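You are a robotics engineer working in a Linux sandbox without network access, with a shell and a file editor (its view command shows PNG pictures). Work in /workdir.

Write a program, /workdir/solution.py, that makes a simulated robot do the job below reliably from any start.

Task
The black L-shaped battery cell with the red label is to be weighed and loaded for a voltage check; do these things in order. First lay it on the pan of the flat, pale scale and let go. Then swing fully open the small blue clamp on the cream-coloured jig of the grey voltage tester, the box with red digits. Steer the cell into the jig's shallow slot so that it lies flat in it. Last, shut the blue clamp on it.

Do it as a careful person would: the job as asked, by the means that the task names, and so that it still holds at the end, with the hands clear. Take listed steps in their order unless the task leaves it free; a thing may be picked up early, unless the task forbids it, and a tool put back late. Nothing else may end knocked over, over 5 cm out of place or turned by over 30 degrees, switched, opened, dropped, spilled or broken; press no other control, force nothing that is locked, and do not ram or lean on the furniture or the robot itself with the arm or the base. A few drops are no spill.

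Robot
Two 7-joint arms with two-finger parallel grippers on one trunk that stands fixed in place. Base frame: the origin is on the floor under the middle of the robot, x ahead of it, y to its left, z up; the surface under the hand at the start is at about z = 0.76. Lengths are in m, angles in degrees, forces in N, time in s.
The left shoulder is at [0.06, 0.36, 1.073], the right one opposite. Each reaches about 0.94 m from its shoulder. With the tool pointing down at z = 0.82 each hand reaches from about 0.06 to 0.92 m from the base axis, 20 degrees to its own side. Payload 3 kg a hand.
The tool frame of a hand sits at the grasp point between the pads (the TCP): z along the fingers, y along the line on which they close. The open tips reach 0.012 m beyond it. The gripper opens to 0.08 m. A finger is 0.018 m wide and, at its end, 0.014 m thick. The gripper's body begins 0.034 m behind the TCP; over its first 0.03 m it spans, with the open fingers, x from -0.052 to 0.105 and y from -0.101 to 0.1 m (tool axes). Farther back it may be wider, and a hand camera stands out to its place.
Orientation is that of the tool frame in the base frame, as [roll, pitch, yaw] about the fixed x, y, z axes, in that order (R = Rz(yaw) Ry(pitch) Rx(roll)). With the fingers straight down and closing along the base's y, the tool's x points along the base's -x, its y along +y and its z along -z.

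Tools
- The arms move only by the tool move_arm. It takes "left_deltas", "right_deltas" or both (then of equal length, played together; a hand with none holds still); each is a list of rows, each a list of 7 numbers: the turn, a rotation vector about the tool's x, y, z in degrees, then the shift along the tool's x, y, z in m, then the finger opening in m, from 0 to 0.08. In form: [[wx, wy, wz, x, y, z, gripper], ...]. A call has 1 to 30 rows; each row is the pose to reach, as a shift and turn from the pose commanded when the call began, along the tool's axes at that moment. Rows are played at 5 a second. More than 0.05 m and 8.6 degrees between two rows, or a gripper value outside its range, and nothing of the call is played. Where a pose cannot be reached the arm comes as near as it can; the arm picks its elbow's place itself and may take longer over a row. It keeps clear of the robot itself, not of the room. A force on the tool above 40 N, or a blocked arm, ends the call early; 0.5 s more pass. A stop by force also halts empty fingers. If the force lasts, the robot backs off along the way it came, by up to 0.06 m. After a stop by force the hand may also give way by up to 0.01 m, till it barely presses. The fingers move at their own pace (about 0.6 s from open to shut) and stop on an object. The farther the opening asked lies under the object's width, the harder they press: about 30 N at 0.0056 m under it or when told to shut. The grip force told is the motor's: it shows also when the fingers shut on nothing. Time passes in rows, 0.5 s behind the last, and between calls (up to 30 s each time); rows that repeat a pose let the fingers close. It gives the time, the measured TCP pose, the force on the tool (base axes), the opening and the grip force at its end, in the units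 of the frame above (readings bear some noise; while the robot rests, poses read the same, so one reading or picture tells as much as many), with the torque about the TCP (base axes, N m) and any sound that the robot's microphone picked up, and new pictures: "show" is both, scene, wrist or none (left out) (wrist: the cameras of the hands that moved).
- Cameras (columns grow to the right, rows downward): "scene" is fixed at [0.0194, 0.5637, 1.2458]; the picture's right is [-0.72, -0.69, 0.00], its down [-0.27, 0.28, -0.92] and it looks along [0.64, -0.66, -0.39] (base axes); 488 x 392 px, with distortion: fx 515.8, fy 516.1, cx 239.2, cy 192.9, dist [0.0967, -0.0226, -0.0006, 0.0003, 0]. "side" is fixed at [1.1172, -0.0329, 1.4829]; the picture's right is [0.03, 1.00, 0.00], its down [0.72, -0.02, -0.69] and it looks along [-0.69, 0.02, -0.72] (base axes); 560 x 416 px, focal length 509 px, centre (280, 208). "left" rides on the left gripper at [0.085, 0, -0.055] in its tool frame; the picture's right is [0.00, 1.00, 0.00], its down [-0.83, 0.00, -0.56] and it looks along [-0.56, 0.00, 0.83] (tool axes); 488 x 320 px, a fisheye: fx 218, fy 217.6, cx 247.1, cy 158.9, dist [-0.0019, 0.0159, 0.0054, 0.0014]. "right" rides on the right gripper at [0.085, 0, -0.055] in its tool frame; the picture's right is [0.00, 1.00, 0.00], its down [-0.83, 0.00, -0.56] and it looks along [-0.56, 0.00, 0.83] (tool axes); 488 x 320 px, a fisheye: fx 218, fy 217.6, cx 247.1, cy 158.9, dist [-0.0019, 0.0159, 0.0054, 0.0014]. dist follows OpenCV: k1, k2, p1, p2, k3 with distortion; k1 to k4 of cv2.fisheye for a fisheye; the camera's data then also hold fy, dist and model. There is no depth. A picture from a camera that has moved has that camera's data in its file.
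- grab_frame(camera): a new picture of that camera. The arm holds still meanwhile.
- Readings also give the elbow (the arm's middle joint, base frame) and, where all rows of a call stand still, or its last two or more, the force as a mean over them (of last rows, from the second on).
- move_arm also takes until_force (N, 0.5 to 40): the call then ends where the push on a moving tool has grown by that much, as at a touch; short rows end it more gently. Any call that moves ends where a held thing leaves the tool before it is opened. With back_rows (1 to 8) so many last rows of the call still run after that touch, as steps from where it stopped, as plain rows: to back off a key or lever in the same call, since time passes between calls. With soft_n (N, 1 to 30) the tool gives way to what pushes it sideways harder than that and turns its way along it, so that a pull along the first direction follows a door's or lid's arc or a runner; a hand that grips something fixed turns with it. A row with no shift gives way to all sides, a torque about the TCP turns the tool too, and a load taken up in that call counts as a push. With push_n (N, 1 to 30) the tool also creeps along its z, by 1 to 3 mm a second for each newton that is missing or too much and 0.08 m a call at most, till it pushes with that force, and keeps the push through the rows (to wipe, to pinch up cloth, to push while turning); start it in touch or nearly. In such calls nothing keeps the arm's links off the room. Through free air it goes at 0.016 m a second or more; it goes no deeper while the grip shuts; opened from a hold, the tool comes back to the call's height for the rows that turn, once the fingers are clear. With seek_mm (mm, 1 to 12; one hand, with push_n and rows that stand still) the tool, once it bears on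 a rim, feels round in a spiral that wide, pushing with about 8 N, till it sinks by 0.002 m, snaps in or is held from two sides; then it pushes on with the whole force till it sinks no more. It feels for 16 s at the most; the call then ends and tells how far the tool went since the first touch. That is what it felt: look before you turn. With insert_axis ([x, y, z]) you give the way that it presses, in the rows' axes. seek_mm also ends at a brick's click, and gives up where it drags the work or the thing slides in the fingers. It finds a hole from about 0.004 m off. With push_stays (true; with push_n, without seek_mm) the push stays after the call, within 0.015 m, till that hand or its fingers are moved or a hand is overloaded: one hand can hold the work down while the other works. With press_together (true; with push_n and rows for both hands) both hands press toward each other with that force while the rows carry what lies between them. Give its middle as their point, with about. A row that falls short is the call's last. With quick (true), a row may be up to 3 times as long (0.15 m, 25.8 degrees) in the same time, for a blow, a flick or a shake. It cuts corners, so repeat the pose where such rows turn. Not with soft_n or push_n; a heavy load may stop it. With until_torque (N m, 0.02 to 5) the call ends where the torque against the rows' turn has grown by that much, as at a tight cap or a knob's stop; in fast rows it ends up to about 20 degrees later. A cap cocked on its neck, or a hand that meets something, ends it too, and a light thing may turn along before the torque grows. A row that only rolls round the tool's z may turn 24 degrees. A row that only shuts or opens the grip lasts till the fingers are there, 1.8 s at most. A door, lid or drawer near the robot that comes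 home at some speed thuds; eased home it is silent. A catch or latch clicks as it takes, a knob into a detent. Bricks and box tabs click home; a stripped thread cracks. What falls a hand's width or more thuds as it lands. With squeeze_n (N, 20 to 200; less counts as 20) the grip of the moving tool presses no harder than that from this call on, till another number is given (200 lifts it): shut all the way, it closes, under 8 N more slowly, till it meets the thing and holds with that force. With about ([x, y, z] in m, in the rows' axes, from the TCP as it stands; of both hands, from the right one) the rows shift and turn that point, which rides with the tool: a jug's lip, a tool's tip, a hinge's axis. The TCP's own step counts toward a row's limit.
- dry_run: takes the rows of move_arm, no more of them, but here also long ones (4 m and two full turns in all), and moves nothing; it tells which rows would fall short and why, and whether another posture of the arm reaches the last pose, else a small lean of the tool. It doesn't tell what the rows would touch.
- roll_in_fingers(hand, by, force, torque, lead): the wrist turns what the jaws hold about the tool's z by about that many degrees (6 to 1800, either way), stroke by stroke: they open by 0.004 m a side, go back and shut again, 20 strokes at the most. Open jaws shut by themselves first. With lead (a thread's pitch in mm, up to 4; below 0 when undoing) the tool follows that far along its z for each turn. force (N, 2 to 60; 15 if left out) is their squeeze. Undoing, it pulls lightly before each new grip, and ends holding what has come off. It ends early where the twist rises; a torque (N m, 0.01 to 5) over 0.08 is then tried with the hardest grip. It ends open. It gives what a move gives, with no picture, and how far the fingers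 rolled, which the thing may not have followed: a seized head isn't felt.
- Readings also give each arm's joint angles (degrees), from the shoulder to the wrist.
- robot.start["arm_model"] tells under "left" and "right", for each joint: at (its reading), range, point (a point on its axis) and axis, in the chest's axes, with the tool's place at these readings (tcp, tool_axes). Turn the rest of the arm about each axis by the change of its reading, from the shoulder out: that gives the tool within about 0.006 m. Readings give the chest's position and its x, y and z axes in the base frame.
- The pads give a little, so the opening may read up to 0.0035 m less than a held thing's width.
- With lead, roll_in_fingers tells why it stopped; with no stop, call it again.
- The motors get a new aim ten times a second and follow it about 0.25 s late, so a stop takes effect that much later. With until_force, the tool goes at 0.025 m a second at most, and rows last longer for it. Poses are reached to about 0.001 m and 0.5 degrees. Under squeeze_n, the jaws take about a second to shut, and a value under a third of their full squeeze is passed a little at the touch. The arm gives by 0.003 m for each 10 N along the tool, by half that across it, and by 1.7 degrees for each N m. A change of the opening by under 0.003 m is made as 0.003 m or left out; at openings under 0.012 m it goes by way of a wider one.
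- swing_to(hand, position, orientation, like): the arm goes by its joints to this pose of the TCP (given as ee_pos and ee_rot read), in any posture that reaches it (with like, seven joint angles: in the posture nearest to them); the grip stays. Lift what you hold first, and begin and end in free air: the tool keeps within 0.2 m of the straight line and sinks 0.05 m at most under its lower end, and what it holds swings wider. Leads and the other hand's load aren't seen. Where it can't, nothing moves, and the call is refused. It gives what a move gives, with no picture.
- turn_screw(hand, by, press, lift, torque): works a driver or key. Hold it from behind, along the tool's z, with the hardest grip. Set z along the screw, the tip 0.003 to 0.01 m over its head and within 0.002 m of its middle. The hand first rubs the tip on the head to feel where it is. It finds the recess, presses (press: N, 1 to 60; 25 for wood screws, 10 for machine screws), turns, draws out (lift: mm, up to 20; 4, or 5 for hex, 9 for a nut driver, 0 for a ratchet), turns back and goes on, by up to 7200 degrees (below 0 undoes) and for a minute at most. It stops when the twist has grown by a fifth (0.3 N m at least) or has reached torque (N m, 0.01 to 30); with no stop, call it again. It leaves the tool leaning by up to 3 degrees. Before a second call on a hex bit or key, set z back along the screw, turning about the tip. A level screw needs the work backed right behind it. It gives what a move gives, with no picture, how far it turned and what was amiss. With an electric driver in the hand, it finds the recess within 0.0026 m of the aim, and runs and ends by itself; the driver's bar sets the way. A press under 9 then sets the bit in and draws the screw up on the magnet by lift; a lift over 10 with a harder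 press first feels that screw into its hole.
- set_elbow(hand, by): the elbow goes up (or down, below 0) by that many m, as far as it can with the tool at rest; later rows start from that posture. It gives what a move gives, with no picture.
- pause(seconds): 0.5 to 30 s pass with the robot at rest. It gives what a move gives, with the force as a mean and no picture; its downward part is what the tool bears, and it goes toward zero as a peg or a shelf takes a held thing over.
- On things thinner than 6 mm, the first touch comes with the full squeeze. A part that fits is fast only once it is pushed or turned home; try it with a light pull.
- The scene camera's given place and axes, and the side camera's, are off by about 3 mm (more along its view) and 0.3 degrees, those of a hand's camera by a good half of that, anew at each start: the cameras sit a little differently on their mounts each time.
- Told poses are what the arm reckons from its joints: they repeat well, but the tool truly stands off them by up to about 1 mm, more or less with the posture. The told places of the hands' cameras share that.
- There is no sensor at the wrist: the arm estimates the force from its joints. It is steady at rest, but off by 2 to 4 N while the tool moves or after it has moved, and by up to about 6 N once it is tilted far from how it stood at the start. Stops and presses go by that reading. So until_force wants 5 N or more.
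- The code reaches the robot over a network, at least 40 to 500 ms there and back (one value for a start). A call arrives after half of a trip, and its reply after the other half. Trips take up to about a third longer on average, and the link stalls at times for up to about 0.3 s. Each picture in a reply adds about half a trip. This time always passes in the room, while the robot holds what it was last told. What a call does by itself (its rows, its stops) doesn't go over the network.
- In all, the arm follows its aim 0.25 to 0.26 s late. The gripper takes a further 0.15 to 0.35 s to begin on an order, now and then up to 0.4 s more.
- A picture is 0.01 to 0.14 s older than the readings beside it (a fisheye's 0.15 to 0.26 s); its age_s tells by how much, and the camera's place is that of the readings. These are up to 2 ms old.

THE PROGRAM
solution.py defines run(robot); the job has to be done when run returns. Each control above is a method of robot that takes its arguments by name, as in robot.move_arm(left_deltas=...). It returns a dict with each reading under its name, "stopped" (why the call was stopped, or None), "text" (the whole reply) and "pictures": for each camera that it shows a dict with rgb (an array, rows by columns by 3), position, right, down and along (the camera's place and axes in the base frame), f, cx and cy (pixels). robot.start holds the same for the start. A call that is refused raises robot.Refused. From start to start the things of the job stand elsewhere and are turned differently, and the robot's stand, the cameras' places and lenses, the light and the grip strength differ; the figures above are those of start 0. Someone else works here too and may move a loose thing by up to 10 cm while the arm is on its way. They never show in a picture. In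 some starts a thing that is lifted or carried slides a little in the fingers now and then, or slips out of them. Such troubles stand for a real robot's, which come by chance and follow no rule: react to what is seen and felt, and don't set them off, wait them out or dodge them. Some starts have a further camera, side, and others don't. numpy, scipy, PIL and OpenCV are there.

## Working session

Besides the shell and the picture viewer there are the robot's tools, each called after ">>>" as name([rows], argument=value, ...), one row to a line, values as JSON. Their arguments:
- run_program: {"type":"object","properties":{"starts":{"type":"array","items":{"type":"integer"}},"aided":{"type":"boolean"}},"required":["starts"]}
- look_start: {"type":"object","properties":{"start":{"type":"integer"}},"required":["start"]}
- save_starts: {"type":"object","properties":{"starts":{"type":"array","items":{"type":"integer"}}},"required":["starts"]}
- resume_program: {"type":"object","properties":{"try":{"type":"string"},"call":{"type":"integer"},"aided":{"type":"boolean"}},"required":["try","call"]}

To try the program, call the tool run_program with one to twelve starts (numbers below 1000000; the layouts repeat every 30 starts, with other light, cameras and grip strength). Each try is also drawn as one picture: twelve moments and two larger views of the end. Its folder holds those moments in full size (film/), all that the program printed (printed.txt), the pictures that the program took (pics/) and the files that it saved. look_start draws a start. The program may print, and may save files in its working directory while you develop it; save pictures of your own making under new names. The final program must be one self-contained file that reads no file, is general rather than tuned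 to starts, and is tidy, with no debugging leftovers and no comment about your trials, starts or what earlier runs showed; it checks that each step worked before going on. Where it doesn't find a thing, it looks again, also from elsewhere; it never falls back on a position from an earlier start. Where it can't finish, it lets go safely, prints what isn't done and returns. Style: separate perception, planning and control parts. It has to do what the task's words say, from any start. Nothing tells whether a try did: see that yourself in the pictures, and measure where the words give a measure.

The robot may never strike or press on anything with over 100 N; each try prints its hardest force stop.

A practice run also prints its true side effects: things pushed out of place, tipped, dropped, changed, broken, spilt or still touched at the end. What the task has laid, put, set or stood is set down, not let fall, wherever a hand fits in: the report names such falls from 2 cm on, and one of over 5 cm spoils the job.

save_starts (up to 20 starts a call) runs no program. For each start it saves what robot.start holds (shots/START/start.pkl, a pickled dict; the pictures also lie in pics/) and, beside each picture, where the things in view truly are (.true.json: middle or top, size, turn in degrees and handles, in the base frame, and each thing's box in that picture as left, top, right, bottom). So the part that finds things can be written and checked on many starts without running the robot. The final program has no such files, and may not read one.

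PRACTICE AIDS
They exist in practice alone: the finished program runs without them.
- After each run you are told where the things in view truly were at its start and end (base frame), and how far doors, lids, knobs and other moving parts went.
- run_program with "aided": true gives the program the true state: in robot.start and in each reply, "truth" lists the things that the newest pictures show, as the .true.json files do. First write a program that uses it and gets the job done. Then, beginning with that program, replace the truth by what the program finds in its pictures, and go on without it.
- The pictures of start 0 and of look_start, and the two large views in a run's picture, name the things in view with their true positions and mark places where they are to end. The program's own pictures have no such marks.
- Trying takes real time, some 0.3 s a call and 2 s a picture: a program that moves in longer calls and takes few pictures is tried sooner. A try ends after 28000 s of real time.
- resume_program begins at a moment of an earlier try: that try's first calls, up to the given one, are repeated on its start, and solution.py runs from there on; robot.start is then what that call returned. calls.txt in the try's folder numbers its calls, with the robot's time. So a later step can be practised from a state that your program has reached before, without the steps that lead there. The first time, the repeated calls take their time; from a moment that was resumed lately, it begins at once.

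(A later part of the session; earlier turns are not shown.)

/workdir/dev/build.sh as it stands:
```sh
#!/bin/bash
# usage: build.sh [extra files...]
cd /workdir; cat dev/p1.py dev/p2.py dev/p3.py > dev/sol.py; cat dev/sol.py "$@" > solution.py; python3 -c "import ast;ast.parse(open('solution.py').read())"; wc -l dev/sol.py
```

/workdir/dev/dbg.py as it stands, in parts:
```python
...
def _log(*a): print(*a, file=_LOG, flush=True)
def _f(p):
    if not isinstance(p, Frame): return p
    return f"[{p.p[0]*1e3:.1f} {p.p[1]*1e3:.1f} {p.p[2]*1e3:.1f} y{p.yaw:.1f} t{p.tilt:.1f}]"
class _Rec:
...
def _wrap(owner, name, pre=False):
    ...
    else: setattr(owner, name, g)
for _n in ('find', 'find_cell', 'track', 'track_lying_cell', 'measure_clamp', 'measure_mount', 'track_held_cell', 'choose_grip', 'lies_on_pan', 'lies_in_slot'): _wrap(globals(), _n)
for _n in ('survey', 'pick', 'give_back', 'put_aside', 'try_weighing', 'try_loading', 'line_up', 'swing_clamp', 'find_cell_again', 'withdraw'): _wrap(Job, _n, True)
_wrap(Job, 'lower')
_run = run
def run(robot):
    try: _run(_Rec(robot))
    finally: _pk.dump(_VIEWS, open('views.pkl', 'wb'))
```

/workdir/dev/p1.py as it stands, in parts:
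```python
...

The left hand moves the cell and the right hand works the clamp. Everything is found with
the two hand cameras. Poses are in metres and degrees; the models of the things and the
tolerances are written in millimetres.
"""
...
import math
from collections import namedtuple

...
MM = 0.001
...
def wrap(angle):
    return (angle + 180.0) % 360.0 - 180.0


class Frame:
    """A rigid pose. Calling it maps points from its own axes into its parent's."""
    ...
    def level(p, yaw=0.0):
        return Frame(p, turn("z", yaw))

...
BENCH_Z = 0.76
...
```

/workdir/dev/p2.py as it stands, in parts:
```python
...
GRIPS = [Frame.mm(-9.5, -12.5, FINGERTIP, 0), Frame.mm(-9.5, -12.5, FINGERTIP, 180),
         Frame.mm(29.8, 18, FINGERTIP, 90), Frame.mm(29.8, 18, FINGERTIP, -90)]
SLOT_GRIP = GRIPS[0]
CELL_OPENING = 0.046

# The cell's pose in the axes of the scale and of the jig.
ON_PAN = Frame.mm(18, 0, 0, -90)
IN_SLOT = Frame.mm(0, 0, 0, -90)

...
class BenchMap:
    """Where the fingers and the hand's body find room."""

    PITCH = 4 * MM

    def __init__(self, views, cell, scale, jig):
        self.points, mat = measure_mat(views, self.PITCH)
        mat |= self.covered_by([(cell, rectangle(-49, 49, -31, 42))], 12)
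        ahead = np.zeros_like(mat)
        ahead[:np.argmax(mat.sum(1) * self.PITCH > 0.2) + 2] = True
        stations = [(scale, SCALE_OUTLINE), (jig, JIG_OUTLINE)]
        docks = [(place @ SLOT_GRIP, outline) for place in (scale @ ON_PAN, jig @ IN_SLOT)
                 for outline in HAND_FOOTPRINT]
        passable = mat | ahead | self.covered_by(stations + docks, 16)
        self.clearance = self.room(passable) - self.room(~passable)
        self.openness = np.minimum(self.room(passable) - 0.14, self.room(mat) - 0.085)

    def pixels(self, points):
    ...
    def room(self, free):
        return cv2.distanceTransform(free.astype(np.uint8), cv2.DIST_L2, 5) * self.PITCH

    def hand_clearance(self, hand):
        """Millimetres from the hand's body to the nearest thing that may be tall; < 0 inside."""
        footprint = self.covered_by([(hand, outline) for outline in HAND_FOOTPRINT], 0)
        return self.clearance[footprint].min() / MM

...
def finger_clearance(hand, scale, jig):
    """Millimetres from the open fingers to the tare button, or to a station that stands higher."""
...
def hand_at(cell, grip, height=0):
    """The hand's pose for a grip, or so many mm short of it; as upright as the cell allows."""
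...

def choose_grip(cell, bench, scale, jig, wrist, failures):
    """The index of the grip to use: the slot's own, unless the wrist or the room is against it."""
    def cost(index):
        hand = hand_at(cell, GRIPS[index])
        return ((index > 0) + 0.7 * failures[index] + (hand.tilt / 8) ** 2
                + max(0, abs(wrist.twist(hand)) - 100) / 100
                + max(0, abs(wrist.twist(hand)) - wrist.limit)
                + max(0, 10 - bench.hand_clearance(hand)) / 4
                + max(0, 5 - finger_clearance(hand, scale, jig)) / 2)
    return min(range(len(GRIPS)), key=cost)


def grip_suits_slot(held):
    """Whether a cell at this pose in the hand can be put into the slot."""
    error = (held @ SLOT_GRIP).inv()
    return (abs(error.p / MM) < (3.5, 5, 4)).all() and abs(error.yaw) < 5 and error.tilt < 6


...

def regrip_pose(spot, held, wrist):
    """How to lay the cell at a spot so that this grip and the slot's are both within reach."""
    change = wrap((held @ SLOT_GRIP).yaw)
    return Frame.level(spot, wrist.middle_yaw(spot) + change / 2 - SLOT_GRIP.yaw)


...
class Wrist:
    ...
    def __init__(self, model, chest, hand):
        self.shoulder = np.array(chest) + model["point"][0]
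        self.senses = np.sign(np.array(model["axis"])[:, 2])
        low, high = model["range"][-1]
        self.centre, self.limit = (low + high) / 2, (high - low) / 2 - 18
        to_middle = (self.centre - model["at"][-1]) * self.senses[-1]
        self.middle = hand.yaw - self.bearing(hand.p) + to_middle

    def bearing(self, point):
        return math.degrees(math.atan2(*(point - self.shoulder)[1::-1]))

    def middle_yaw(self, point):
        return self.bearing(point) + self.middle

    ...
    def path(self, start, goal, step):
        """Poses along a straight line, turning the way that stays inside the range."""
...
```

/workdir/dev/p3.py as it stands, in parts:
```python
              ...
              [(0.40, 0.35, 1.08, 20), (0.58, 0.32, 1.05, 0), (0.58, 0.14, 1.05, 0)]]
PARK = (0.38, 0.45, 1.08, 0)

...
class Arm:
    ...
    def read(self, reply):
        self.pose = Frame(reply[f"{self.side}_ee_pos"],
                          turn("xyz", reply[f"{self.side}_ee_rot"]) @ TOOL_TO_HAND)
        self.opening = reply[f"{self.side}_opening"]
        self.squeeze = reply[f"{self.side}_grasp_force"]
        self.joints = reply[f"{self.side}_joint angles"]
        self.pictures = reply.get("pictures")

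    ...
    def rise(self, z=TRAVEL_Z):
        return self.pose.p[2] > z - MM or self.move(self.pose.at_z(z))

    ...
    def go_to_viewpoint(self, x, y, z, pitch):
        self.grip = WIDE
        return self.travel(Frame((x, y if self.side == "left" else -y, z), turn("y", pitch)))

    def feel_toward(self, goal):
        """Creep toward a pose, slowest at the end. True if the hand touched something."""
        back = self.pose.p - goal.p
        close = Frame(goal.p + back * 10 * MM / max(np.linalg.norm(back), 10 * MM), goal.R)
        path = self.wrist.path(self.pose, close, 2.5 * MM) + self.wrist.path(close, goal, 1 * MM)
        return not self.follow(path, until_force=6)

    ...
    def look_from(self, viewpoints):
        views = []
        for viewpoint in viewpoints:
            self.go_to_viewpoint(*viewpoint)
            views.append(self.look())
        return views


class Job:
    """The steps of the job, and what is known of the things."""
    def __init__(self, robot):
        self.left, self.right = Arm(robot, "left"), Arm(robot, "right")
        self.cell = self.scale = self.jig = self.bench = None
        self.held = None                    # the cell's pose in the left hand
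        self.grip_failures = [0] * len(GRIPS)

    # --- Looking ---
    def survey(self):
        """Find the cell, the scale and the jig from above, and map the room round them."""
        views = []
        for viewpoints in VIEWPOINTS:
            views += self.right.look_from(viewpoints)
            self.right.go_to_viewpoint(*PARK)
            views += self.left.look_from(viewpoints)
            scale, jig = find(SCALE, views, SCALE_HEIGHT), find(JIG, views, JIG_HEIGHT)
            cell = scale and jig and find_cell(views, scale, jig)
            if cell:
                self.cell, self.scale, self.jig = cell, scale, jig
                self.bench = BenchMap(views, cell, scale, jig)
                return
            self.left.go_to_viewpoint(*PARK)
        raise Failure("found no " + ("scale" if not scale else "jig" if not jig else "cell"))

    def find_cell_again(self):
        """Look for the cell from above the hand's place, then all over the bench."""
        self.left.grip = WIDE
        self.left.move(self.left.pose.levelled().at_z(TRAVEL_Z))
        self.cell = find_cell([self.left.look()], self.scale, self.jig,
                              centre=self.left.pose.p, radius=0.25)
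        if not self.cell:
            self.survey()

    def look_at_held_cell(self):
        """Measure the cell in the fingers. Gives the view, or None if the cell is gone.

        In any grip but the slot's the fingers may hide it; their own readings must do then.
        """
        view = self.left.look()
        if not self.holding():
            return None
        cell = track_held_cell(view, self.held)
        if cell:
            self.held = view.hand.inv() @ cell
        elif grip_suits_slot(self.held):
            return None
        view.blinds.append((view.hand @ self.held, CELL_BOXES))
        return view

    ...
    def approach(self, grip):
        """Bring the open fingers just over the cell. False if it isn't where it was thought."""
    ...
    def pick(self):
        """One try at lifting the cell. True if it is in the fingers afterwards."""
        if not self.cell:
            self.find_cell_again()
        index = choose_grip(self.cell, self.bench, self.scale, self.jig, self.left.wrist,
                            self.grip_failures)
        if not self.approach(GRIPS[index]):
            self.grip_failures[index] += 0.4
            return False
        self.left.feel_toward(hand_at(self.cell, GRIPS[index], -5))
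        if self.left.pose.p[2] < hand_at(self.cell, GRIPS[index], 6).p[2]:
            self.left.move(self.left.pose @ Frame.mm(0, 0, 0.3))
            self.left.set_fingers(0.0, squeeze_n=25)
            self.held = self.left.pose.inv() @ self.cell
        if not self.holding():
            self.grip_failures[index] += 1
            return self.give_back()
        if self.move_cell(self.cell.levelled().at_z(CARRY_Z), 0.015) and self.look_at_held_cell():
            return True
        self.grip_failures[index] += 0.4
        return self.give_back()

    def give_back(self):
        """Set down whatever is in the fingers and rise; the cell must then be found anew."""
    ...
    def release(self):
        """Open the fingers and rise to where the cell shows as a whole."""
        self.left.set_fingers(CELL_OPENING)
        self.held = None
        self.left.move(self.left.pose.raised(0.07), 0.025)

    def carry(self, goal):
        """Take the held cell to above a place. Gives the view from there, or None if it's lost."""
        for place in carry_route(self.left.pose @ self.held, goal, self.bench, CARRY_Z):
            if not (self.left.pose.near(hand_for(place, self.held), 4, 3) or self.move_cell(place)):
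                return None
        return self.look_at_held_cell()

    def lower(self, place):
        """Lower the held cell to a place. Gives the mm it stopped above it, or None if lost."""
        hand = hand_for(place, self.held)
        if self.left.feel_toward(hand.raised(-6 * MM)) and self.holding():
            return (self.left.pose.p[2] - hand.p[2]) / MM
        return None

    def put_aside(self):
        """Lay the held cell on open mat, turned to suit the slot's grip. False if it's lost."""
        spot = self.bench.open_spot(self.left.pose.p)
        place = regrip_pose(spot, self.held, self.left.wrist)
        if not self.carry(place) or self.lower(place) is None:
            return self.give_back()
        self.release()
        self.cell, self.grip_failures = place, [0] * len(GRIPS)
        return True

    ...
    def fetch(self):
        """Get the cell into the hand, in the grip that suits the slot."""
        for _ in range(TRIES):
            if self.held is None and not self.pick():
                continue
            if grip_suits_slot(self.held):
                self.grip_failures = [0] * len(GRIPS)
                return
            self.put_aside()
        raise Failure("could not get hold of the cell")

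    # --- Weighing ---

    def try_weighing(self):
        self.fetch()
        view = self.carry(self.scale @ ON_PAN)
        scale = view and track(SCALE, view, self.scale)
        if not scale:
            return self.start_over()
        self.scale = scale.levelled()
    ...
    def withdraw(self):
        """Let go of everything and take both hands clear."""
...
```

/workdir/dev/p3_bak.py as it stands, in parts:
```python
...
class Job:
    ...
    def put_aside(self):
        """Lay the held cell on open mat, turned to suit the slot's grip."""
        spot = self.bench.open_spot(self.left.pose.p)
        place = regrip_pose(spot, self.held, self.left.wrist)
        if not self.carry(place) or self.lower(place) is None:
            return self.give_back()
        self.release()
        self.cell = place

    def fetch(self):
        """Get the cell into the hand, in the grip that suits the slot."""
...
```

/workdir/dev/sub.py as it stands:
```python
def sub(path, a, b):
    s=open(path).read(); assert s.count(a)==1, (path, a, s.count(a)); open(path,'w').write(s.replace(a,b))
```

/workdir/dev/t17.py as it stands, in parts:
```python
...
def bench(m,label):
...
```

```bash
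cd /workdir; python3 dev/summ.py runs/017_*; awk '/^> try_weighing/{f=1} f' runs/017_start59/log.txt | head -70 | cut -c1-200
```

```text
017_start119 SURVEY g0 pick- g0 pick- g0 pick- g0 pick- g2 pick+ aside low-3.4 g0 swing pick+ SLIP giveback refind g0 pick+ low0.45 pan+ cl1.0 cl62.0 g0 pick+ line2 low0.44 slot+ swing cl62.0 <['heard: click']> cl1.0
017_start48 SURVEY g0 pick+ SLIP giveback refind g0 SLIP giveback pick- refind g0 pick+ SLIP giveback refind g0 swing pick+ low0.66 pan+ cl2.0 cl62.0 g0 pick+ line3 low0.81 slot+ cl61.0 <['heard: click']> cl0.0
017_start53 SURVEY g0 pick+ low1.13 pan+ cl0.0 cl62.0 g0 NO:track_lying_cell pick- refind g0 pick+ line2 low0.58 slot+ swing cl61.0 <['heard: click']> cl0.0
017_start59 SURVEY g0 swing pick- g0 pick- g0 pick- g0 pick- g1 pick- g2 swing pick+ aside low-0.3 g0 swing pick+ low0.56 pan+ cl0.0 cl62.0 g0 pick+ line2 low0.64 slot+ swing cl62.0 <['heard: click']> cl0.0
017_start63 SURVEY g3 pick- g1 pick+ aside low-0.4 g0 swing pick+ low0.71 pan+ cl1.0 cl61.0 g0 pick+ line3 low0.55 slot+ swing cl62.0 <['heard: click']> cl0.0
017_start65 SURVEY g1 SLIP giveback pick- refind g2 pick+ aside low-0.5 g0 swing pick+ low1.29 pan+ cl1.0 cl61.0 g0 pick+ SLIP giveback refind g0 pick+ line2 low0.49 slot+ swing cl62.0 <['heard: click']> cl-1.0
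017_start89 SURVEY g0 swing pick- g0 pick- g0 pick- g0 pick- g1 pick- g2 swing pick+ aside low0.03 g0 swing pick+ low0.75 pan+ cl-1.0 cl61.0 g0 pick+ line2 low1.24 slot+ cl61.0 <['heard: click']> cl0.0
> try_weighing
> pick
< choose_grip [321.1 250.4 759.9 y-155.5 t0.0] [649.5 273.3 778.3 y0.0 t0.0] [598.6 -82.3 776.4 y0.1 t0.0] -> 0 (0.0s)
   #10 t38.7 l n24 g0.046  [324.4 265.6 999.7] [179.7  -0.1  24.8] F [ 0.2  0.3 -0.4] op 0.046 0.0 q [  38  -49  -20  170  -18   58 -122]  
   #11 t39.9 l n3 g0.046  [ 324.2  265.4 1059.6] [179.7  -0.1  24.9] F [-0.2 -1.2 -0.1] op 0.046 0.1 q [  39  -54  -18  163  -15   70 -122]  
   #12 t41.3 l SWING [  20.  -51.    0.  163.    0.   70. -136.] [ 324.3  265.1 1060.2] q [  21  -51   -2  163   -1   68 -134] 
   #13 t43.8 l n7 g0.046  [324.7 265.6 851.8] [179.7   0.2  24.3] F [-0.2 -0.8  0.6] op 0.046 0.0 q [  67  -25  -65  174  -53   28 -102]  
   #14 look left v4 [324.7 265.8 851.8 y-155.6 t0.4]
< track_lying_cell [321.1 250.4 759.9 y-155.5 t0.0] -> [320.8 251.2 760.1 y-155.5 t0.0] (0.7s)
   #15 t46.3 l n3 g0.046  [324.4 266.1 826.9] [-179.9   -0.2   24.4] F [1.  0.  0.6] op 0.046 0.0 q [  72  -12  -68  174  -48   16 -104]  ["left hand out of reach, approached as far as the arm can: ro
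   #16 t47.1 l n2 g0.046  [324.4 266.  826.9] [-179.9   -0.3   24.4] F [1.  0.1 1. ] op 0.046 0.2 q [  72  -12  -68  174  -48   16 -104]  ["left hand out of reach, approached as far as the arm can: ro
   #17 t48.0 l n2 g0.046  [324.4 266.  826.9] [-179.9   -0.3   24.4] F [1.  0.1 0.9] op 0.046 0.1 q [  72  -12  -68  174  -48   16 -104]  ["left hand out of reach, approached as far as the arm can: ro
< pick -> False (0.7s)
> pick
< choose_grip [320.8 251.2 760.1 y-155.5 t0.0] [649.5 273.3 778.3 y0.0 t0.0] [598.6 -82.3 776.4 y0.1 t0.0] -> 0 (0.0s)
   #18 t49.0 l n2 g0.046  [325.1 267.  852. ] [-179.9    0.2   24.5] F [ 0.1 -0.8  0.2] op 0.046 0.0 q [  66  -24  -64  174  -52   28 -102]  
   #19 look left v5 [324.7 267.1 851.8 y-155.6 t0.2]
< track_lying_cell [320.8 251.2 760.1 y-155.5 t0.0] -> [320.7 251.3 760.1 y-155.5 t0.0] (0.7s)
   #20 t51.4 l n3 g0.046  [324.2 265.9 832.2] [-179.9    0.2   24.4] F [ 0.1 -1.8  0.7] op 0.046 0.1 q [  72  -16  -69  174  -50   19 -103]  ["left hand out of reach, approached as far as the arm can:
   #21 t52.2 l n2 g0.046  [324.3 266.1 832.1] [-179.9    0.2   24.4] F [-0.1 -1.4  0.7] op 0.046 0.0 q [  72  -16  -69  173  -50   19 -103]  ["left hand out of reach, approached as far as the arm can:
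   #22 t53.0 l n2 g0.046  [324.3 266.1 832.1] [-179.9    0.2   24.4] F [ 0.  -1.3  0.7] op 0.046 0.1 q [  72  -16  -69  173  -50   19 -103]  ["left hand out of reach, approached as far as the arm can:
< pick -> False (0.7s)
> pick
< choose_grip [320.7 251.3 760.1 y-155.5 t0.0] [649.5 273.3 778.3 y0.0 t0.0] [598.6 -82.3 776.4 y0.1 t0.0] -> 0 (0.0s)
   #23 t53.8 l n2 g0.046  [323.7 266.7 843.7] [179.8  -0.2  24.9] F [-0.1  0.1  0.3] op 0.046 0.0 q [  68  -21  -65  174  -53   24 -101]  ["left hand out of reach, approached as far as the arm can: ro
   #24 t54.8 l n2 g0.046  [325.  266.8 852.8] [-179.8   -0.1   24.3] F [-0.8  0.2  1.3] op 0.046 0.0 q [  66  -24  -63  174  -52   28 -102]  
   #25 look left v6 [324.9 266.8 852.7 y-155.7 t0.2]
< track_lying_cell [320.7 251.3 760.1 y-155.5 t0.0] -> [320.6 251.2 760.0 y-155.6 t0.0] (0.6s)
   #26 t57.0 l n3 g0.046  [324.1 266.3 832.2] [-179.9    0.3   24.3] F [-1.1 -1.   0.9] op 0.046 0.1 q [  72  -16  -69  174  -50   19 -103]  ["left hand out of reach, approached as far as the arm can:
   #27 t57.8 l n2 g0.046  [324.  266.8 832.4] [-179.8    0.3   24.3] F [-1.3 -0.6  1. ] op 0.046 0.1 q [  72  -16  -69  174  -50   19 -103]  ["left hand out of reach, approached as far as the arm can:
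   #28 t58.6 l n2 g0.046  [324.  266.8 832.4] [-179.8    0.3   24.3] F [-1.3 -0.6  1. ] op 0.046 0.1 q [  72  -16  -69  174  -50   19 -103]  ["left hand out of reach, approached as far as the arm can:
< pick -> False (0.6s)
> pick
< choose_grip [320.6 251.2 760.0 y-155.6 t0.0] [649.5 273.3 778.3 y0.0 t0.0] [598.6 -82.3 776.4 y0.1 t0.0] -> 0 (0.0s)
   #29 t59.6 l n2 g0.046  [324.  266.5 851.3] [179.7  -0.3  24.3] F [ 0.4 -1.   0.9] op 0.046 0.2 q [  67  -25  -65  174  -54   27 -101]  
   #30 look left v7 [324.1 266.4 851.3 y-155.7 t0.4]
< track_lying_cell [320.6 251.2 760.0 y-155.6 t0.0] -> [320.7 251.2 760.0 y-155.6 t0.0] (0.7s)
   #31 t62.0 l n3 g0.046  [324.2 265.7 843.4] [179.7  -0.3  24.3] F [-0.5 -1.1  1.1] op 0.046 0.0 q [  69  -21  -67  174  -54   24 -101]  ["left hand out of reach, approached as far as the arm can: ro
   #32 t62.8 l n3 g0.046  [324.1 266.4 843.4] [179.7  -0.3  24.3] F [-0.5 -0.4  0.9] op 0.046 0.0 q [  69  -21  -67  174  -54   24 -101]  ["left hand out of reach, approached as far as the arm can: ro
   #33 t63.6 l n3 g0.046  [324.1 266.4 843.4] [179.7  -0.3  24.3] F [-0.5 -0.4  0.9] op 0.046 0.0 q [  69  -21  -67  174  -54   24 -101]  ["left hand out of reach, approached as far as the arm can: ro
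< pick -> False (0.7s)
> pick
< choose_grip [320.7 251.2 760.0 y-155.6 t0.0] [649.5 273.3 778.3 y0.0 t0.0] [598.6 -82.3 776.4 y0.1 t0.0] -> 1 (0.0s)
   #34 t65.2 l n5 g0.046  [324.6 267.  999.5] [179.8  -0.2  24.4] F [ 0.1 -1.5 -1.1] op 0.046 0.0 q [  59  -59  -43  168  -39   68 -105]  
   #35 t70.6 l n24 g0.046  [324.7 266.2 999.7] [ 179.9   -0.3 -169.3] F [0.8 1.  0.3] op 0.046 0.1 q [ 26 -47  -8 170  -7  57  35]  
   #36 t71.8 l n3 g0.046  [ 323.8  266.8 1000.3] [-179.7    0.2 -155.5] F [-0.7  0.6  0.7] op 0.046 0.0 q [ 24 -47  -6 170  -5  57  48]  
   #37 t73.8 l n5 g0.046  [323.7 266.3 851.9] [-179.9   -0.1 -155.7] F [-2.1 -0.4  0.8] op 0.046 0.0 q [ 67 -25 -65 174 -54  28  79]  
   #38 look left v8 [323.6 266.3 851.9 y24.4 t0.1]
< track_lying_cell [320.7 251.2 760.0 y-155.6 t0.0] -> [320.7 250.0 760.0 y-155.6 t0.0] (0.8s)
   #39 t76.4 l n3 g0.046  [324.9 266.1 821.7] [ 179.7   -0.2 -155.6] F [-1.3 -1.3 -0.5] op 0.046 0.1 q [ 76 -10 -70 174 -44  14  73]  ["left hand out of reach, approached as far as the arm can: row 2 
   #40 t77.2 l n2 g0.046  [324.9 266.3 821.6] [ 179.7   -0.1 -155.6] F [-1.3 -1.1 -0.6] op 0.046 0.0 q [ 76 -10 -70 174 -44  14  73]  ["left hand out of reach, approached as far as the arm can: row 1 
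   #41 t78.0 l n2 g0.046  [324.9 266.3 821.6] [ 179.7   -0.1 -155.6] F [-1.2 -1.  -0.5] op 0.046 0.1 q [ 76 -10 -70 174 -44  14  73]  ["left hand out of reach, approached as far as the arm can: row 1 
< pick -> False (0.8s)
> pick
< choose_grip [320.7 250.0 760.0 y-155.6 t0.0] [649.5 273.3 778.3 y0.0 t0.0] [598.6 -82.3 776.4 y0.1 t0.0] -> 2 (0.0s)
   #42 t79.8 l n6 g0.046  [ 324.3  266.3 1000.8] [ 179.8    0.  -155.5] F [ 0.7 -1.5  0.4] op 0.046 0.0 q [ 59 -58 -42 168 -38  68  74]  
   #43 t83.2 l n14 g0.046  [301.  221.5 999.6] [-179.8    0.   114.4] F [-0.7 -0.5  0.6] op 0.046 0.0 q [ 80 -69 -51 166 -48  78   4]  
   #44 t84.4 l n3 g0.046  [ 299.8  220.9 1059.9] [-179.9    0.1  114.5] F [-1.   0.8 -0.1] op 0.046 0.0 q [ 82 -71 -43 160 -40  86   3]  
   #45 t87.0 l SWING [ 30. -52.   0. 160.   0.  86. -36.] [ 299.6  220.8 1060.2] q [ 18 -53  11 164  10  69 -44] 
   #46 t89.3 l n7 g0.046  [301.2 221.  852. ] [-179.9    0.1  114.7] F [-0.5 -0.7  0.3] op 0.046 0.0 q [-21 -29  70 173  59  32 -74]  
   #47 look left v9 [301.1 220.9 851.9 y-65.3 t0.2]
< track_lying_cell [320.7 250.0 760.0 y-155.6 t0.0] -> [320.6 251.7 759.9 y-155.9 t0.0] (0.7s)
   #48 t92.6 l n3 g0.046  [301.  223.3 798.2] [-179.9    0.1  114.2] F [-0.6 -0.4 -0.2] op 0.046 0.1 q [-51 -30 105 168  83  29 -92]  
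   #49 look left v10 [300.8 223.2 798.2 y-65.8 t0.1]
< track_lying_cell [320.6 251.7 759.9 y-155.9 t0.0] -> [320.7 251.4 760.3 y-155.7 t0.0] (0.7s)
   #50 t95.1 l n2 g0.046  [300.7 223.2 795.9] [-179.9    0.   114.2] F [-1.  -0.3  0.4] op 0.046 0.0 q [-52 -30 106 168  84  29 -92]  
   #51 t99.0 l n19 g0.046 {'until_force': 6} [301.2 222.7 772.3] [179.7   0.  114.2] F [-0.3  1.   1.4] op 0.046 0.1 q [-60 -35 116 165  93  31 -98] row 16 (left hand): F changed by as much as  
   #52 t100.0 l n2 g0.046  [301.2 222.8 772.4] [179.6   0.  114.2] F [-0.4  0.9  1.1] op 0.046 0.0 q [-60 -35 116 165  93  31 -98]  
   #53 t102.0 l n5 g0.0 {'squeeze_n': 25} [301.3 222.8 772.4] [179.6   0.  114.2] F [-0.7  1.   0.7] op 0.0371 22.8 q [-60 -35 116 165  93  31 -98]  
   #54 t103.4 l n4 g0.0  [301.2 223.  804.3] [-179.6   -0.1  114.2] F [-0.7  0.1 -0.5] op 0.0371 23.1 q [-48 -29 101 168  80  29 -90]  
```

```bash
cd /workdir; ls runs/017_start59/pics | head -12; ls runs/017_start*/pics/000_side.png; python3 - <<'EOF'
import cv2, glob, numpy as np
fs=sorted(glob.glob('/workdir/runs/017_start*/pics/000_side.png'))[:2]
ims=[cv2.resize(cv2.imread(f),None,fx=1.6,fy=1.6,interpolation=cv2.INTER_CUBIC) for f in fs]
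cv2.imwrite('/workdir/dev/rect.png', np.hstack(ims))
EOF
```

```text
000_left.json
000_left.png
000_right.json
000_right.png
000_scene.json
000_scene.png
000_side.json
000_side.png
002_right.json
002_right.png
004_right.json
004_right.png
runs/017_start119/pics/000_side.png
runs/017_start48/pics/000_side.png
runs/017_start53/pics/000_side.png
runs/017_start59/pics/000_side.png
runs/017_start63/pics/000_side.png
runs/017_start65/pics/000_side.png
runs/017_start89/pics/000_side.png
```

View /workdir/dev/rect.png

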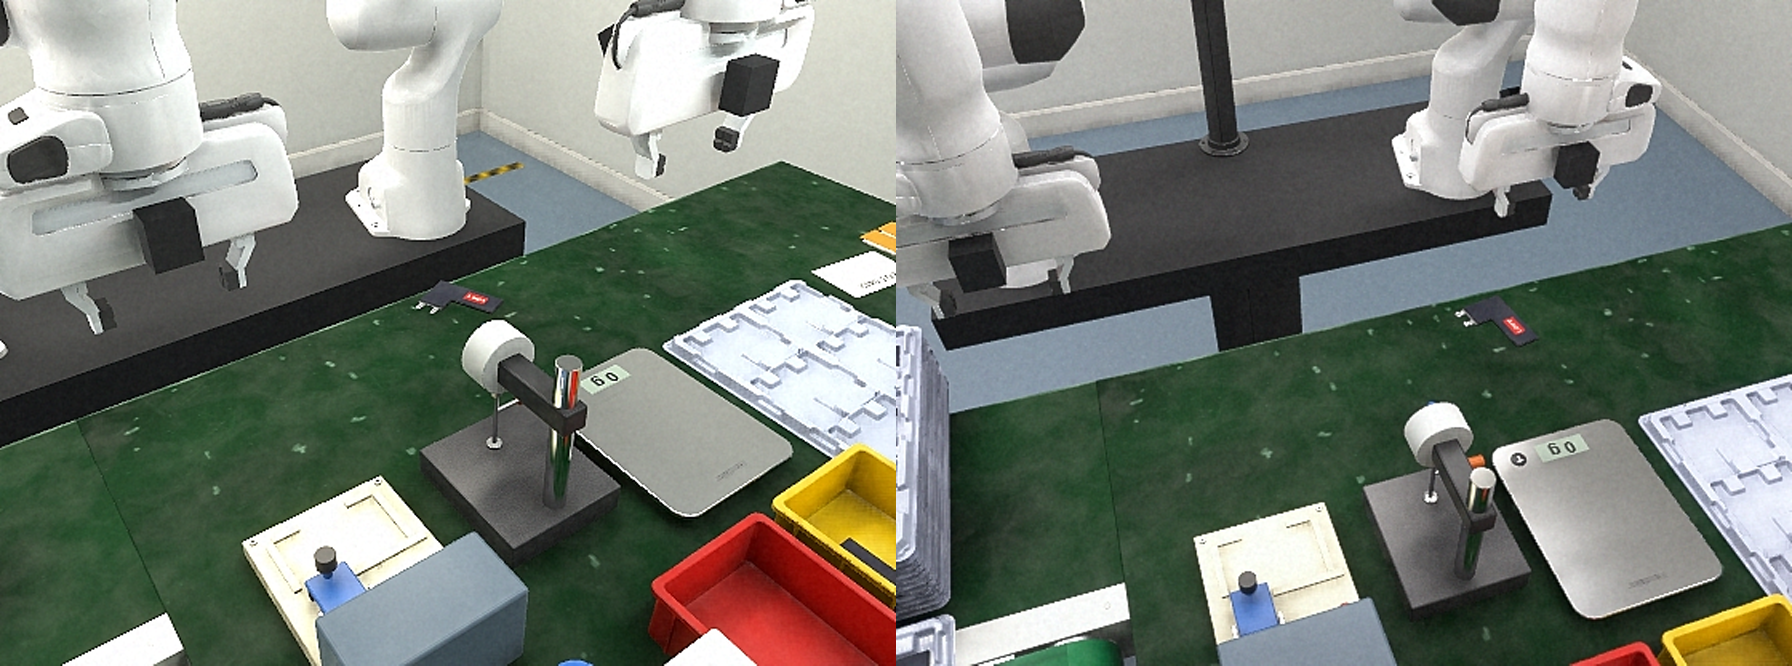

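View /workdir/runs/017_start59/film.png

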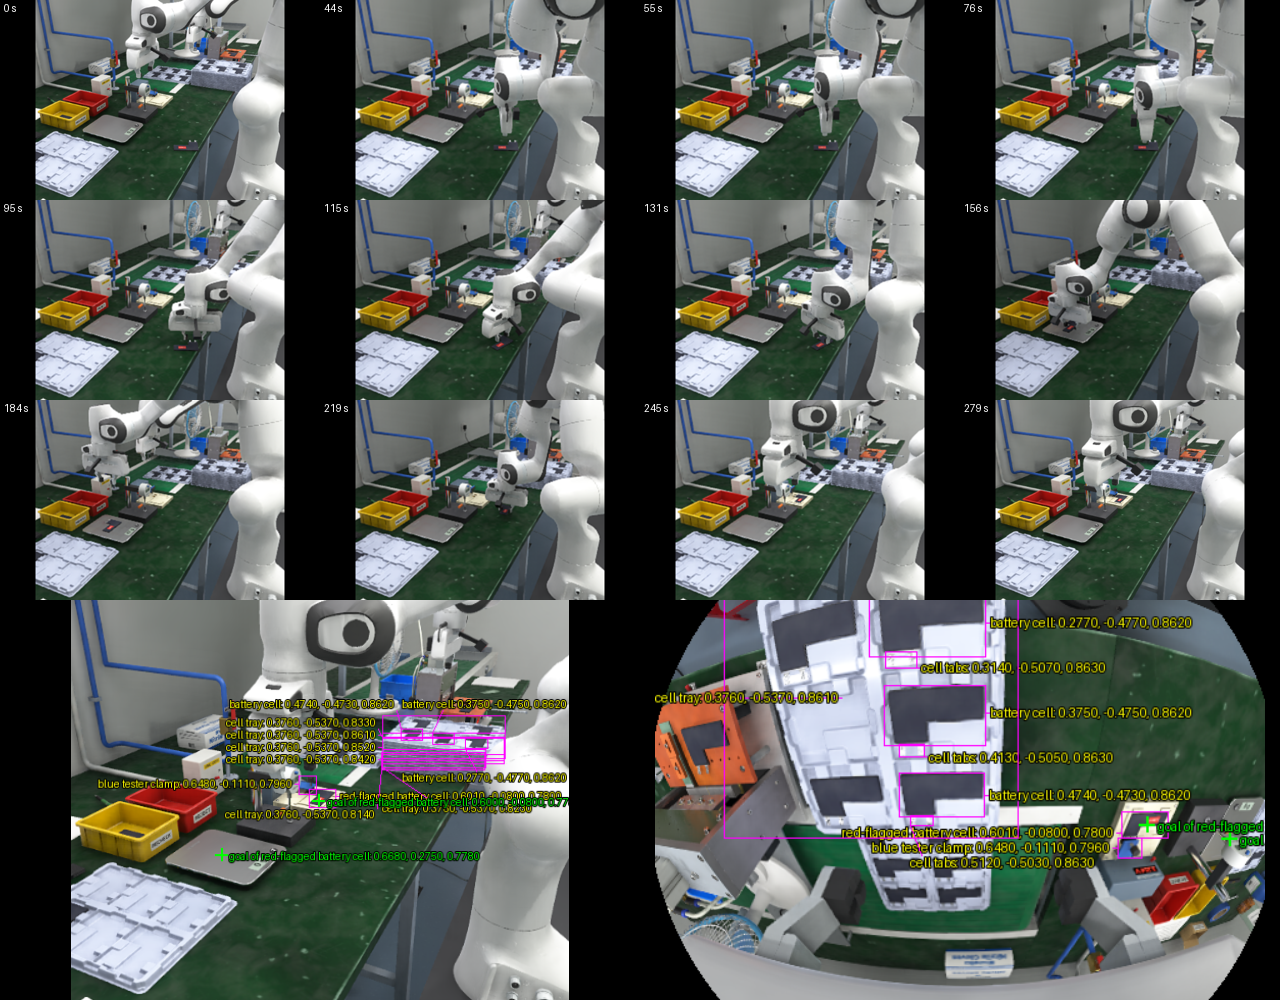

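```bash
cd /workdir; python3 - <<'EOF'
import sys; sys.path.insert(0,'dev')
from sub import sub
# planning
sub('dev/p1.py', 'from collections import namedtuple', 'from collections import Counter, namedtuple')
sub('dev/p2.py', '''CELL_OPENING = 0.046
''', '''CELL_OPENING = 0.046

# How near to its shoulder and how far from it, seen from above, a hand reaches the bench.
INNER_REACH, OUTER_REACH = 0.335, 0.84
''')
sub('dev/p2.py', '''    """Where the fingers and the hand's body find room."""''', '''    """Where the hand's body finds room, and where the left hand can turn the cell freely."""''')
sub('dev/p2.py', "def __init__(self, views, cell, scale, jig):", "def __init__(self, views, cell, scale, jig, wrist):")
sub('dev/p2.py', '''        self.openness = np.minimum(self.room(passable) - 0.14, self.room(mat) - 0.085)
''', '''        self.openness = np.min([self.room(passable) - 0.14, self.room(mat) - 0.085,
                                wrist.distance(self.points) - INNER_REACH - 0.01], 0)
''')
sub('dev/p2.py', '''def choose_grip(cell, bench, scale, jig, wrist, failures):
    """The index of the grip to use: the slot's own, unless the wrist or the room is against it."""
    def cost(index):
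        hand = hand_at(cell, GRIPS[index])
        return ((index > 0) + 0.7 * failures[index] + (hand.tilt / 8) ** 2
                + max(0, abs(wrist.twist(hand)) - 100) / 100
                + max(0, abs(wrist.twist(hand)) - wrist.limit)
                + max(0, 10 - bench.hand_clearance(hand)) / 4
                + max(0, 5 - finger_clearance(hand, scale, jig)) / 2)
    return min(range(len(GRIPS)), key=cost)
''', '''def choose_grasp(cell, bench, scale, jig, wrists, failures):
    """The side and grip to use: the left and the slot's, unless reach or room is against it."""
    def cost(grasp):
        side, grip = grasp
        wrist, hand = wrists[side], hand_at(cell, grip)
        distance, twist = wrist.distance(hand.p), abs(wrist.twist(hand))
        return (1.5 * (side != "left") + (grip is not SLOT_GRIP) + 0.7 * failures[grasp]
                + (hand.tilt / 8) ** 2
                + max(0, INNER_REACH - distance, distance - OUTER_REACH) / (10 * MM)
                + max(0, twist - 100) / 100 + max(0, twist - wrist.limit)
                + max(0, 10 - bench.hand_clearance(hand)) / 4
                + max(0, 5 - finger_clearance(hand, scale, jig)) / 2)
    return min(itertools.product(wrists, GRIPS), key=cost)
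''')
sub('dev/p2.py', '''def regrip_pose(spot, held, wrist):
    """How to lay the cell at a spot so that this grip and the slot's are both within reach."""
    change = wrap((held @ SLOT_GRIP).yaw)
    return Frame.level(spot, wrist.middle_yaw(spot) + change / 2 - SLOT_GRIP.yaw)
''', '''def regrip_pose(spot, held, giver, taker):
    """How to lay the cell at a spot to suit the wrist that holds it and the one that takes it."""
    for_giver = giver.middle_yaw(spot) + held.yaw
    for_taker = taker.middle_yaw(spot) - SLOT_GRIP.yaw
    return Frame.level(spot, for_taker + wrap(for_giver - for_taker) / 2)
''')
sub('dev/p2.py', '''    def bearing(self, point):''', '''    def distance(self, points):
        return np.linalg.norm((points - self.shoulder)[..., :2], axis=-1)

    def bearing(self, point):''')
# control
s=open('dev/p3.py').read()
a=s.index('    def find_cell_again'); b=s.index('    # --- Weighing')
s=s[:a]+s[a:b].replace('self.left','self.carrier')+s[b:]
s=s.replace('.go_to_viewpoint(*PARK)', '.park()')
open('dev/p3.py','w').write(s)
sub('dev/p3.py', "PARK = (0.38, 0.45, 1.08, 0)", "PARK = (0.36, 0.62, 1.10, 0)")
sub('dev/p3.py', '''    def feel_toward(self, goal):''', '''    def park(self):
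        return self.go_to_viewpoint(*PARK)

    def feel_toward(self, goal):''')
sub('dev/p3.py', '''        self.held = None                    # the cell's pose in the left hand
        self.grip_failures = [0] * len(GRIPS)
''', '''        self.carrier = self.left            # the arm that moves the cell
        self.held = None                    # the cell's pose in its hand
        self.failures = Counter()           # by side and grip
''')
sub('dev/p3.py', '''            views += self.right.look_from(viewpoints)
''', '''            self.left.park()
            views += self.right.look_from(viewpoints)
''')
sub('dev/p3.py', '''BenchMap(views, cell, scale, jig)
                return
            self.left.park()
''', '''BenchMap(views, cell, scale, jig, self.left.wrist)
                return
''')
sub('dev/p3.py', '''        index = choose_grip(self.cell, self.bench, self.scale, self.jig, self.carrier.wrist,
                            self.grip_failures)
        if not self.approach(GRIPS[index]):
            self.grip_failures[index] += 0.4
            return False
        self.carrier.feel_toward(hand_at(self.cell, GRIPS[index], -5))
        if self.carrier.pose.p[2] < hand_at(self.cell, GRIPS[index], 6).p[2]:
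''', '''        wrists = {arm.side: arm.wrist for arm in (self.left, self.right)}
        side, grip = choose_grasp(self.cell, self.bench, self.scale, self.jig, wrists,
                                  self.failures)
        self.carrier, idle = (self.left, self.right) if side == "left" else (self.right, self.left)
        idle.park()
        if not self.approach(grip):
            self.failures[side, grip] += 0.4
            return False
        self.carrier.feel_toward(hand_at(self.cell, grip, -5))
        if self.carrier.pose.p[2] < hand_at(self.cell, grip, 6).p[2]:
''')
sub('dev/p3.py', "            self.grip_failures[index] += 1\n", "            self.failures[side, grip] += 1\n")
sub('dev/p3.py', "        self.grip_failures[index] += 0.4\n", "        self.failures[side, grip] += 0.4\n")
sub('dev/p3.py', "regrip_pose(spot, self.held, self.carrier.wrist)", "regrip_pose(spot, self.held, self.carrier.wrist, self.left.wrist)")
sub('dev/p3.py', '''        self.cell, self.grip_failures = place, [0] * len(GRIPS)
''', '''        self.cell = place
        self.failures.clear()
''')
sub('dev/p3.py', '''        """Get the cell into the hand, in the grip that suits the slot."""''', '''        """Get the cell into the left hand, in the grip that suits the slot."""''')
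sub('dev/p3.py', '''            if grip_suits_slot(self.held):
                self.grip_failures = [0] * len(GRIPS)
''', '''            if self.carrier is self.left and grip_suits_slot(self.held):
                self.failures.clear()
''')
sub('dev/p1.py', '''The left hand moves the cell and the right hand works the clamp. Everything is found with
the two hand cameras. Poses are in metres and degrees; the models of the things and the
tolerances are written in millimetres.''', '''The left hand moves the cell. The right hand works the clamp, and fetches the cell from where
the left can't reach it. Everything is found with the two hand cameras. Poses are in metres
and degrees; the models of the things and the tolerances are written in millimetres.''')
sub('dev/dbg.py', "'choose_grip', ", "")
sub('dev/dbg.py', "_wrap(Job, 'lower')\n", "_wrap(Job, 'lower')\n_cg = choose_grasp\ndef choose_grasp(*a):\n    r = _cg(*a); _log('< choose_grip', _f(a[0]), '->', ('R' if r[0] == 'right' else '') + str(GRIPS.index(r[1]))); return r\n")
EOF
cat > dev/near.py <<'EOF'

# ---- harness: leave the cell at awkward places, then fetch it ----
def _near(job, spots):
    job.survey()
    for x, y, yaw in spots:
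        if job.held is None: job.fetch()
        job.put_aside()
        saved = dict(job.failures)
        if y > 0:
            for g in GRIPS: job.failures['left', g] = 20
        while not job.pick(): pass
        job.failures.clear()
        place = Frame.level((x, y, BENCH_Z), yaw)
        if job.carry(place) and job.lower(place) is not None: job.release(); job.cell = place
        else: job.give_back()
        _log('== PLACED', x, y, yaw)
        job.carrier.rise(); job.carrier.park(); job.cell = None
        job.survey(); job.fetch()
        _log('== FETCHED', _f(job.held))
    job.withdraw()
def run(robot):
    r = _Rec(robot); job = Job(r)
    try: _near(job, [(0.32, 0.35, -20), (0.31, 0.28, 120), (0.36, 0.22, 60), (0.33, -0.27, 150)])
    except Failure as e: print('failed', e)
    finally: _pk.dump(_VIEWS, open('views.pkl', 'wb'))
EOF
dev/build.sh dev/dbg.py dev/near.py; awk 'length>100{print FILENAME": "FNR": "length}' dev/p1.py dev/p2.py dev/p3.py; grep -n "grip_failures\|index" dev/p3.py
```

```text
1154 dev/sol.py
dev/p3.py: 243: 103
```

>>> run_program(starts=[29], aided=true)

```text
start 29: the program ran to its end; ended at 545 s after 250 calls; force stops 0; side effects: none; picture: runs/018_start29/film.png
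truly, at the start (base frame, m): red-flagged battery cell middle [0.321, 0.251, 0.762], turned -155.0 degrees; small steel-top scale pan top [0.668, 0.275, 0.778], turned -90.0 degrees; blue tester clamp middle [0.648, -0.111, 0.796], turned to -0.0 degrees (shut 0.0, open 62.0); tester jig top [0.6, -0.08, 0.778], turned -90.0 degrees; gauge zero key middle [0.57, 0.1, 0.921], slid to -0.0 (shut 0.0, open 0.002); orange gauge lifter middle [0.588, 0.125, 0.828], slid to -0.0 (shut 0.0, open 0.02); small steel-top scale tare button middle [0.564, 0.22, 0.779], slid to -0.0 (shut 0.0, open 0.002); thickness gauge middle [0.625, 0.1, 0.855], turned -90.0 degrees; small steel-top scale middle [0.65, 0.275, 0.769], turned -90.0 degrees; cell tabs middle [0.309, 0.204, 0.762], turned to -0.0 degrees (shut 0.0, open 20.0); battery cell middle [0.474, -0.473, 0.862], turned -89.0 degrees; battery cell middle [0.375, -0.475, 0.862], turned -88.0 degrees; cell tabs middle [0.512, -0.503, 0.863], turned to 17.4 degrees (shut 0.0, open 20.0); cell tabs middle [0.413, -0.505, 0.863], turned to 17.4 degrees (shut 0.0, open 20.0); tester power switch middle [0.687, -0.028, 0.801], turned to 22.0 degrees (shut -22.0, open 22.0); cell tabs middle [0.314, -0.507, 0.863], turned to 17.4 degrees (shut 0.0, open 20.0)
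truly, at the end (base frame, m): red-flagged battery cell middle [0.311, 0.282, 0.762], turned 120.0 degrees; small steel-top scale pan top [0.668, 0.275, 0.778], turned -90.0 degrees; blue tester clamp middle [0.648, -0.111, 0.796], turned to -0.0 degrees (shut 0.0, open 62.0); tester jig top [0.6, -0.08, 0.778], turned -90.0 degrees; cell tabs middle [0.263, 0.29, 0.761], turned to -1.5 degrees (shut 0.0, open 20.0); small steel-top scale tare button middle [0.564, 0.22, 0.779], slid to -0.0 (shut 0.0, open 0.002); orange gauge lifter middle [0.588, 0.125, 0.828], slid to -0.0 (shut 0.0, open 0.02); gauge zero key middle [0.57, 0.1, 0.921], slid to -0.0 (shut 0.0, open 0.002); small steel-top scale middle [0.65, 0.275, 0.769], turned -90.0 degrees; thickness gauge middle [0.625, 0.1, 0.855], turned -90.0 degrees; lot card middle [0.585, 0.76, 0.76], turned -97.0 degrees
truly, parts that move: blue tester clamp turns from 0 (shut) to 62 (open) degrees: -0 at the start, -0 to -0 on the way, -0 at the end; gauge zero key slides from 0 (shut) to 2 (open) mm: -0 at the start, -0 to -0 on the way, -0 at the end; orange gauge lifter slides from 0 (shut) to 20 (open) mm: -0 at the start, -0 to -0 on the way, -0 at the end; small steel-top scale tare button slides from 0 (shut) to 2 (open) mm: -0 at the start, -0 to -0 on the way, -0 at the end; cell tabs turns from 0 (shut) to 20 (open) degrees: -0 at the start, -0 to -0 on the way, -0 at the end; cell tabs turns from 0 (shut) to 20 (open) degrees: 17.4 at the start, 17.4 to 17.4 on the way, 17.4 at the end; cell tabs turns from 0 (shut) to 20 (open) degrees: 17.4 at the start, 17.4 to 17.4 on the way, 17.4 at the end; tester power switch turns from -22 (shut) to 22 (open) degrees: 22 at the start, 22 to 22 on the way, 22 at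 the end
failed could not get hold of the cell
```

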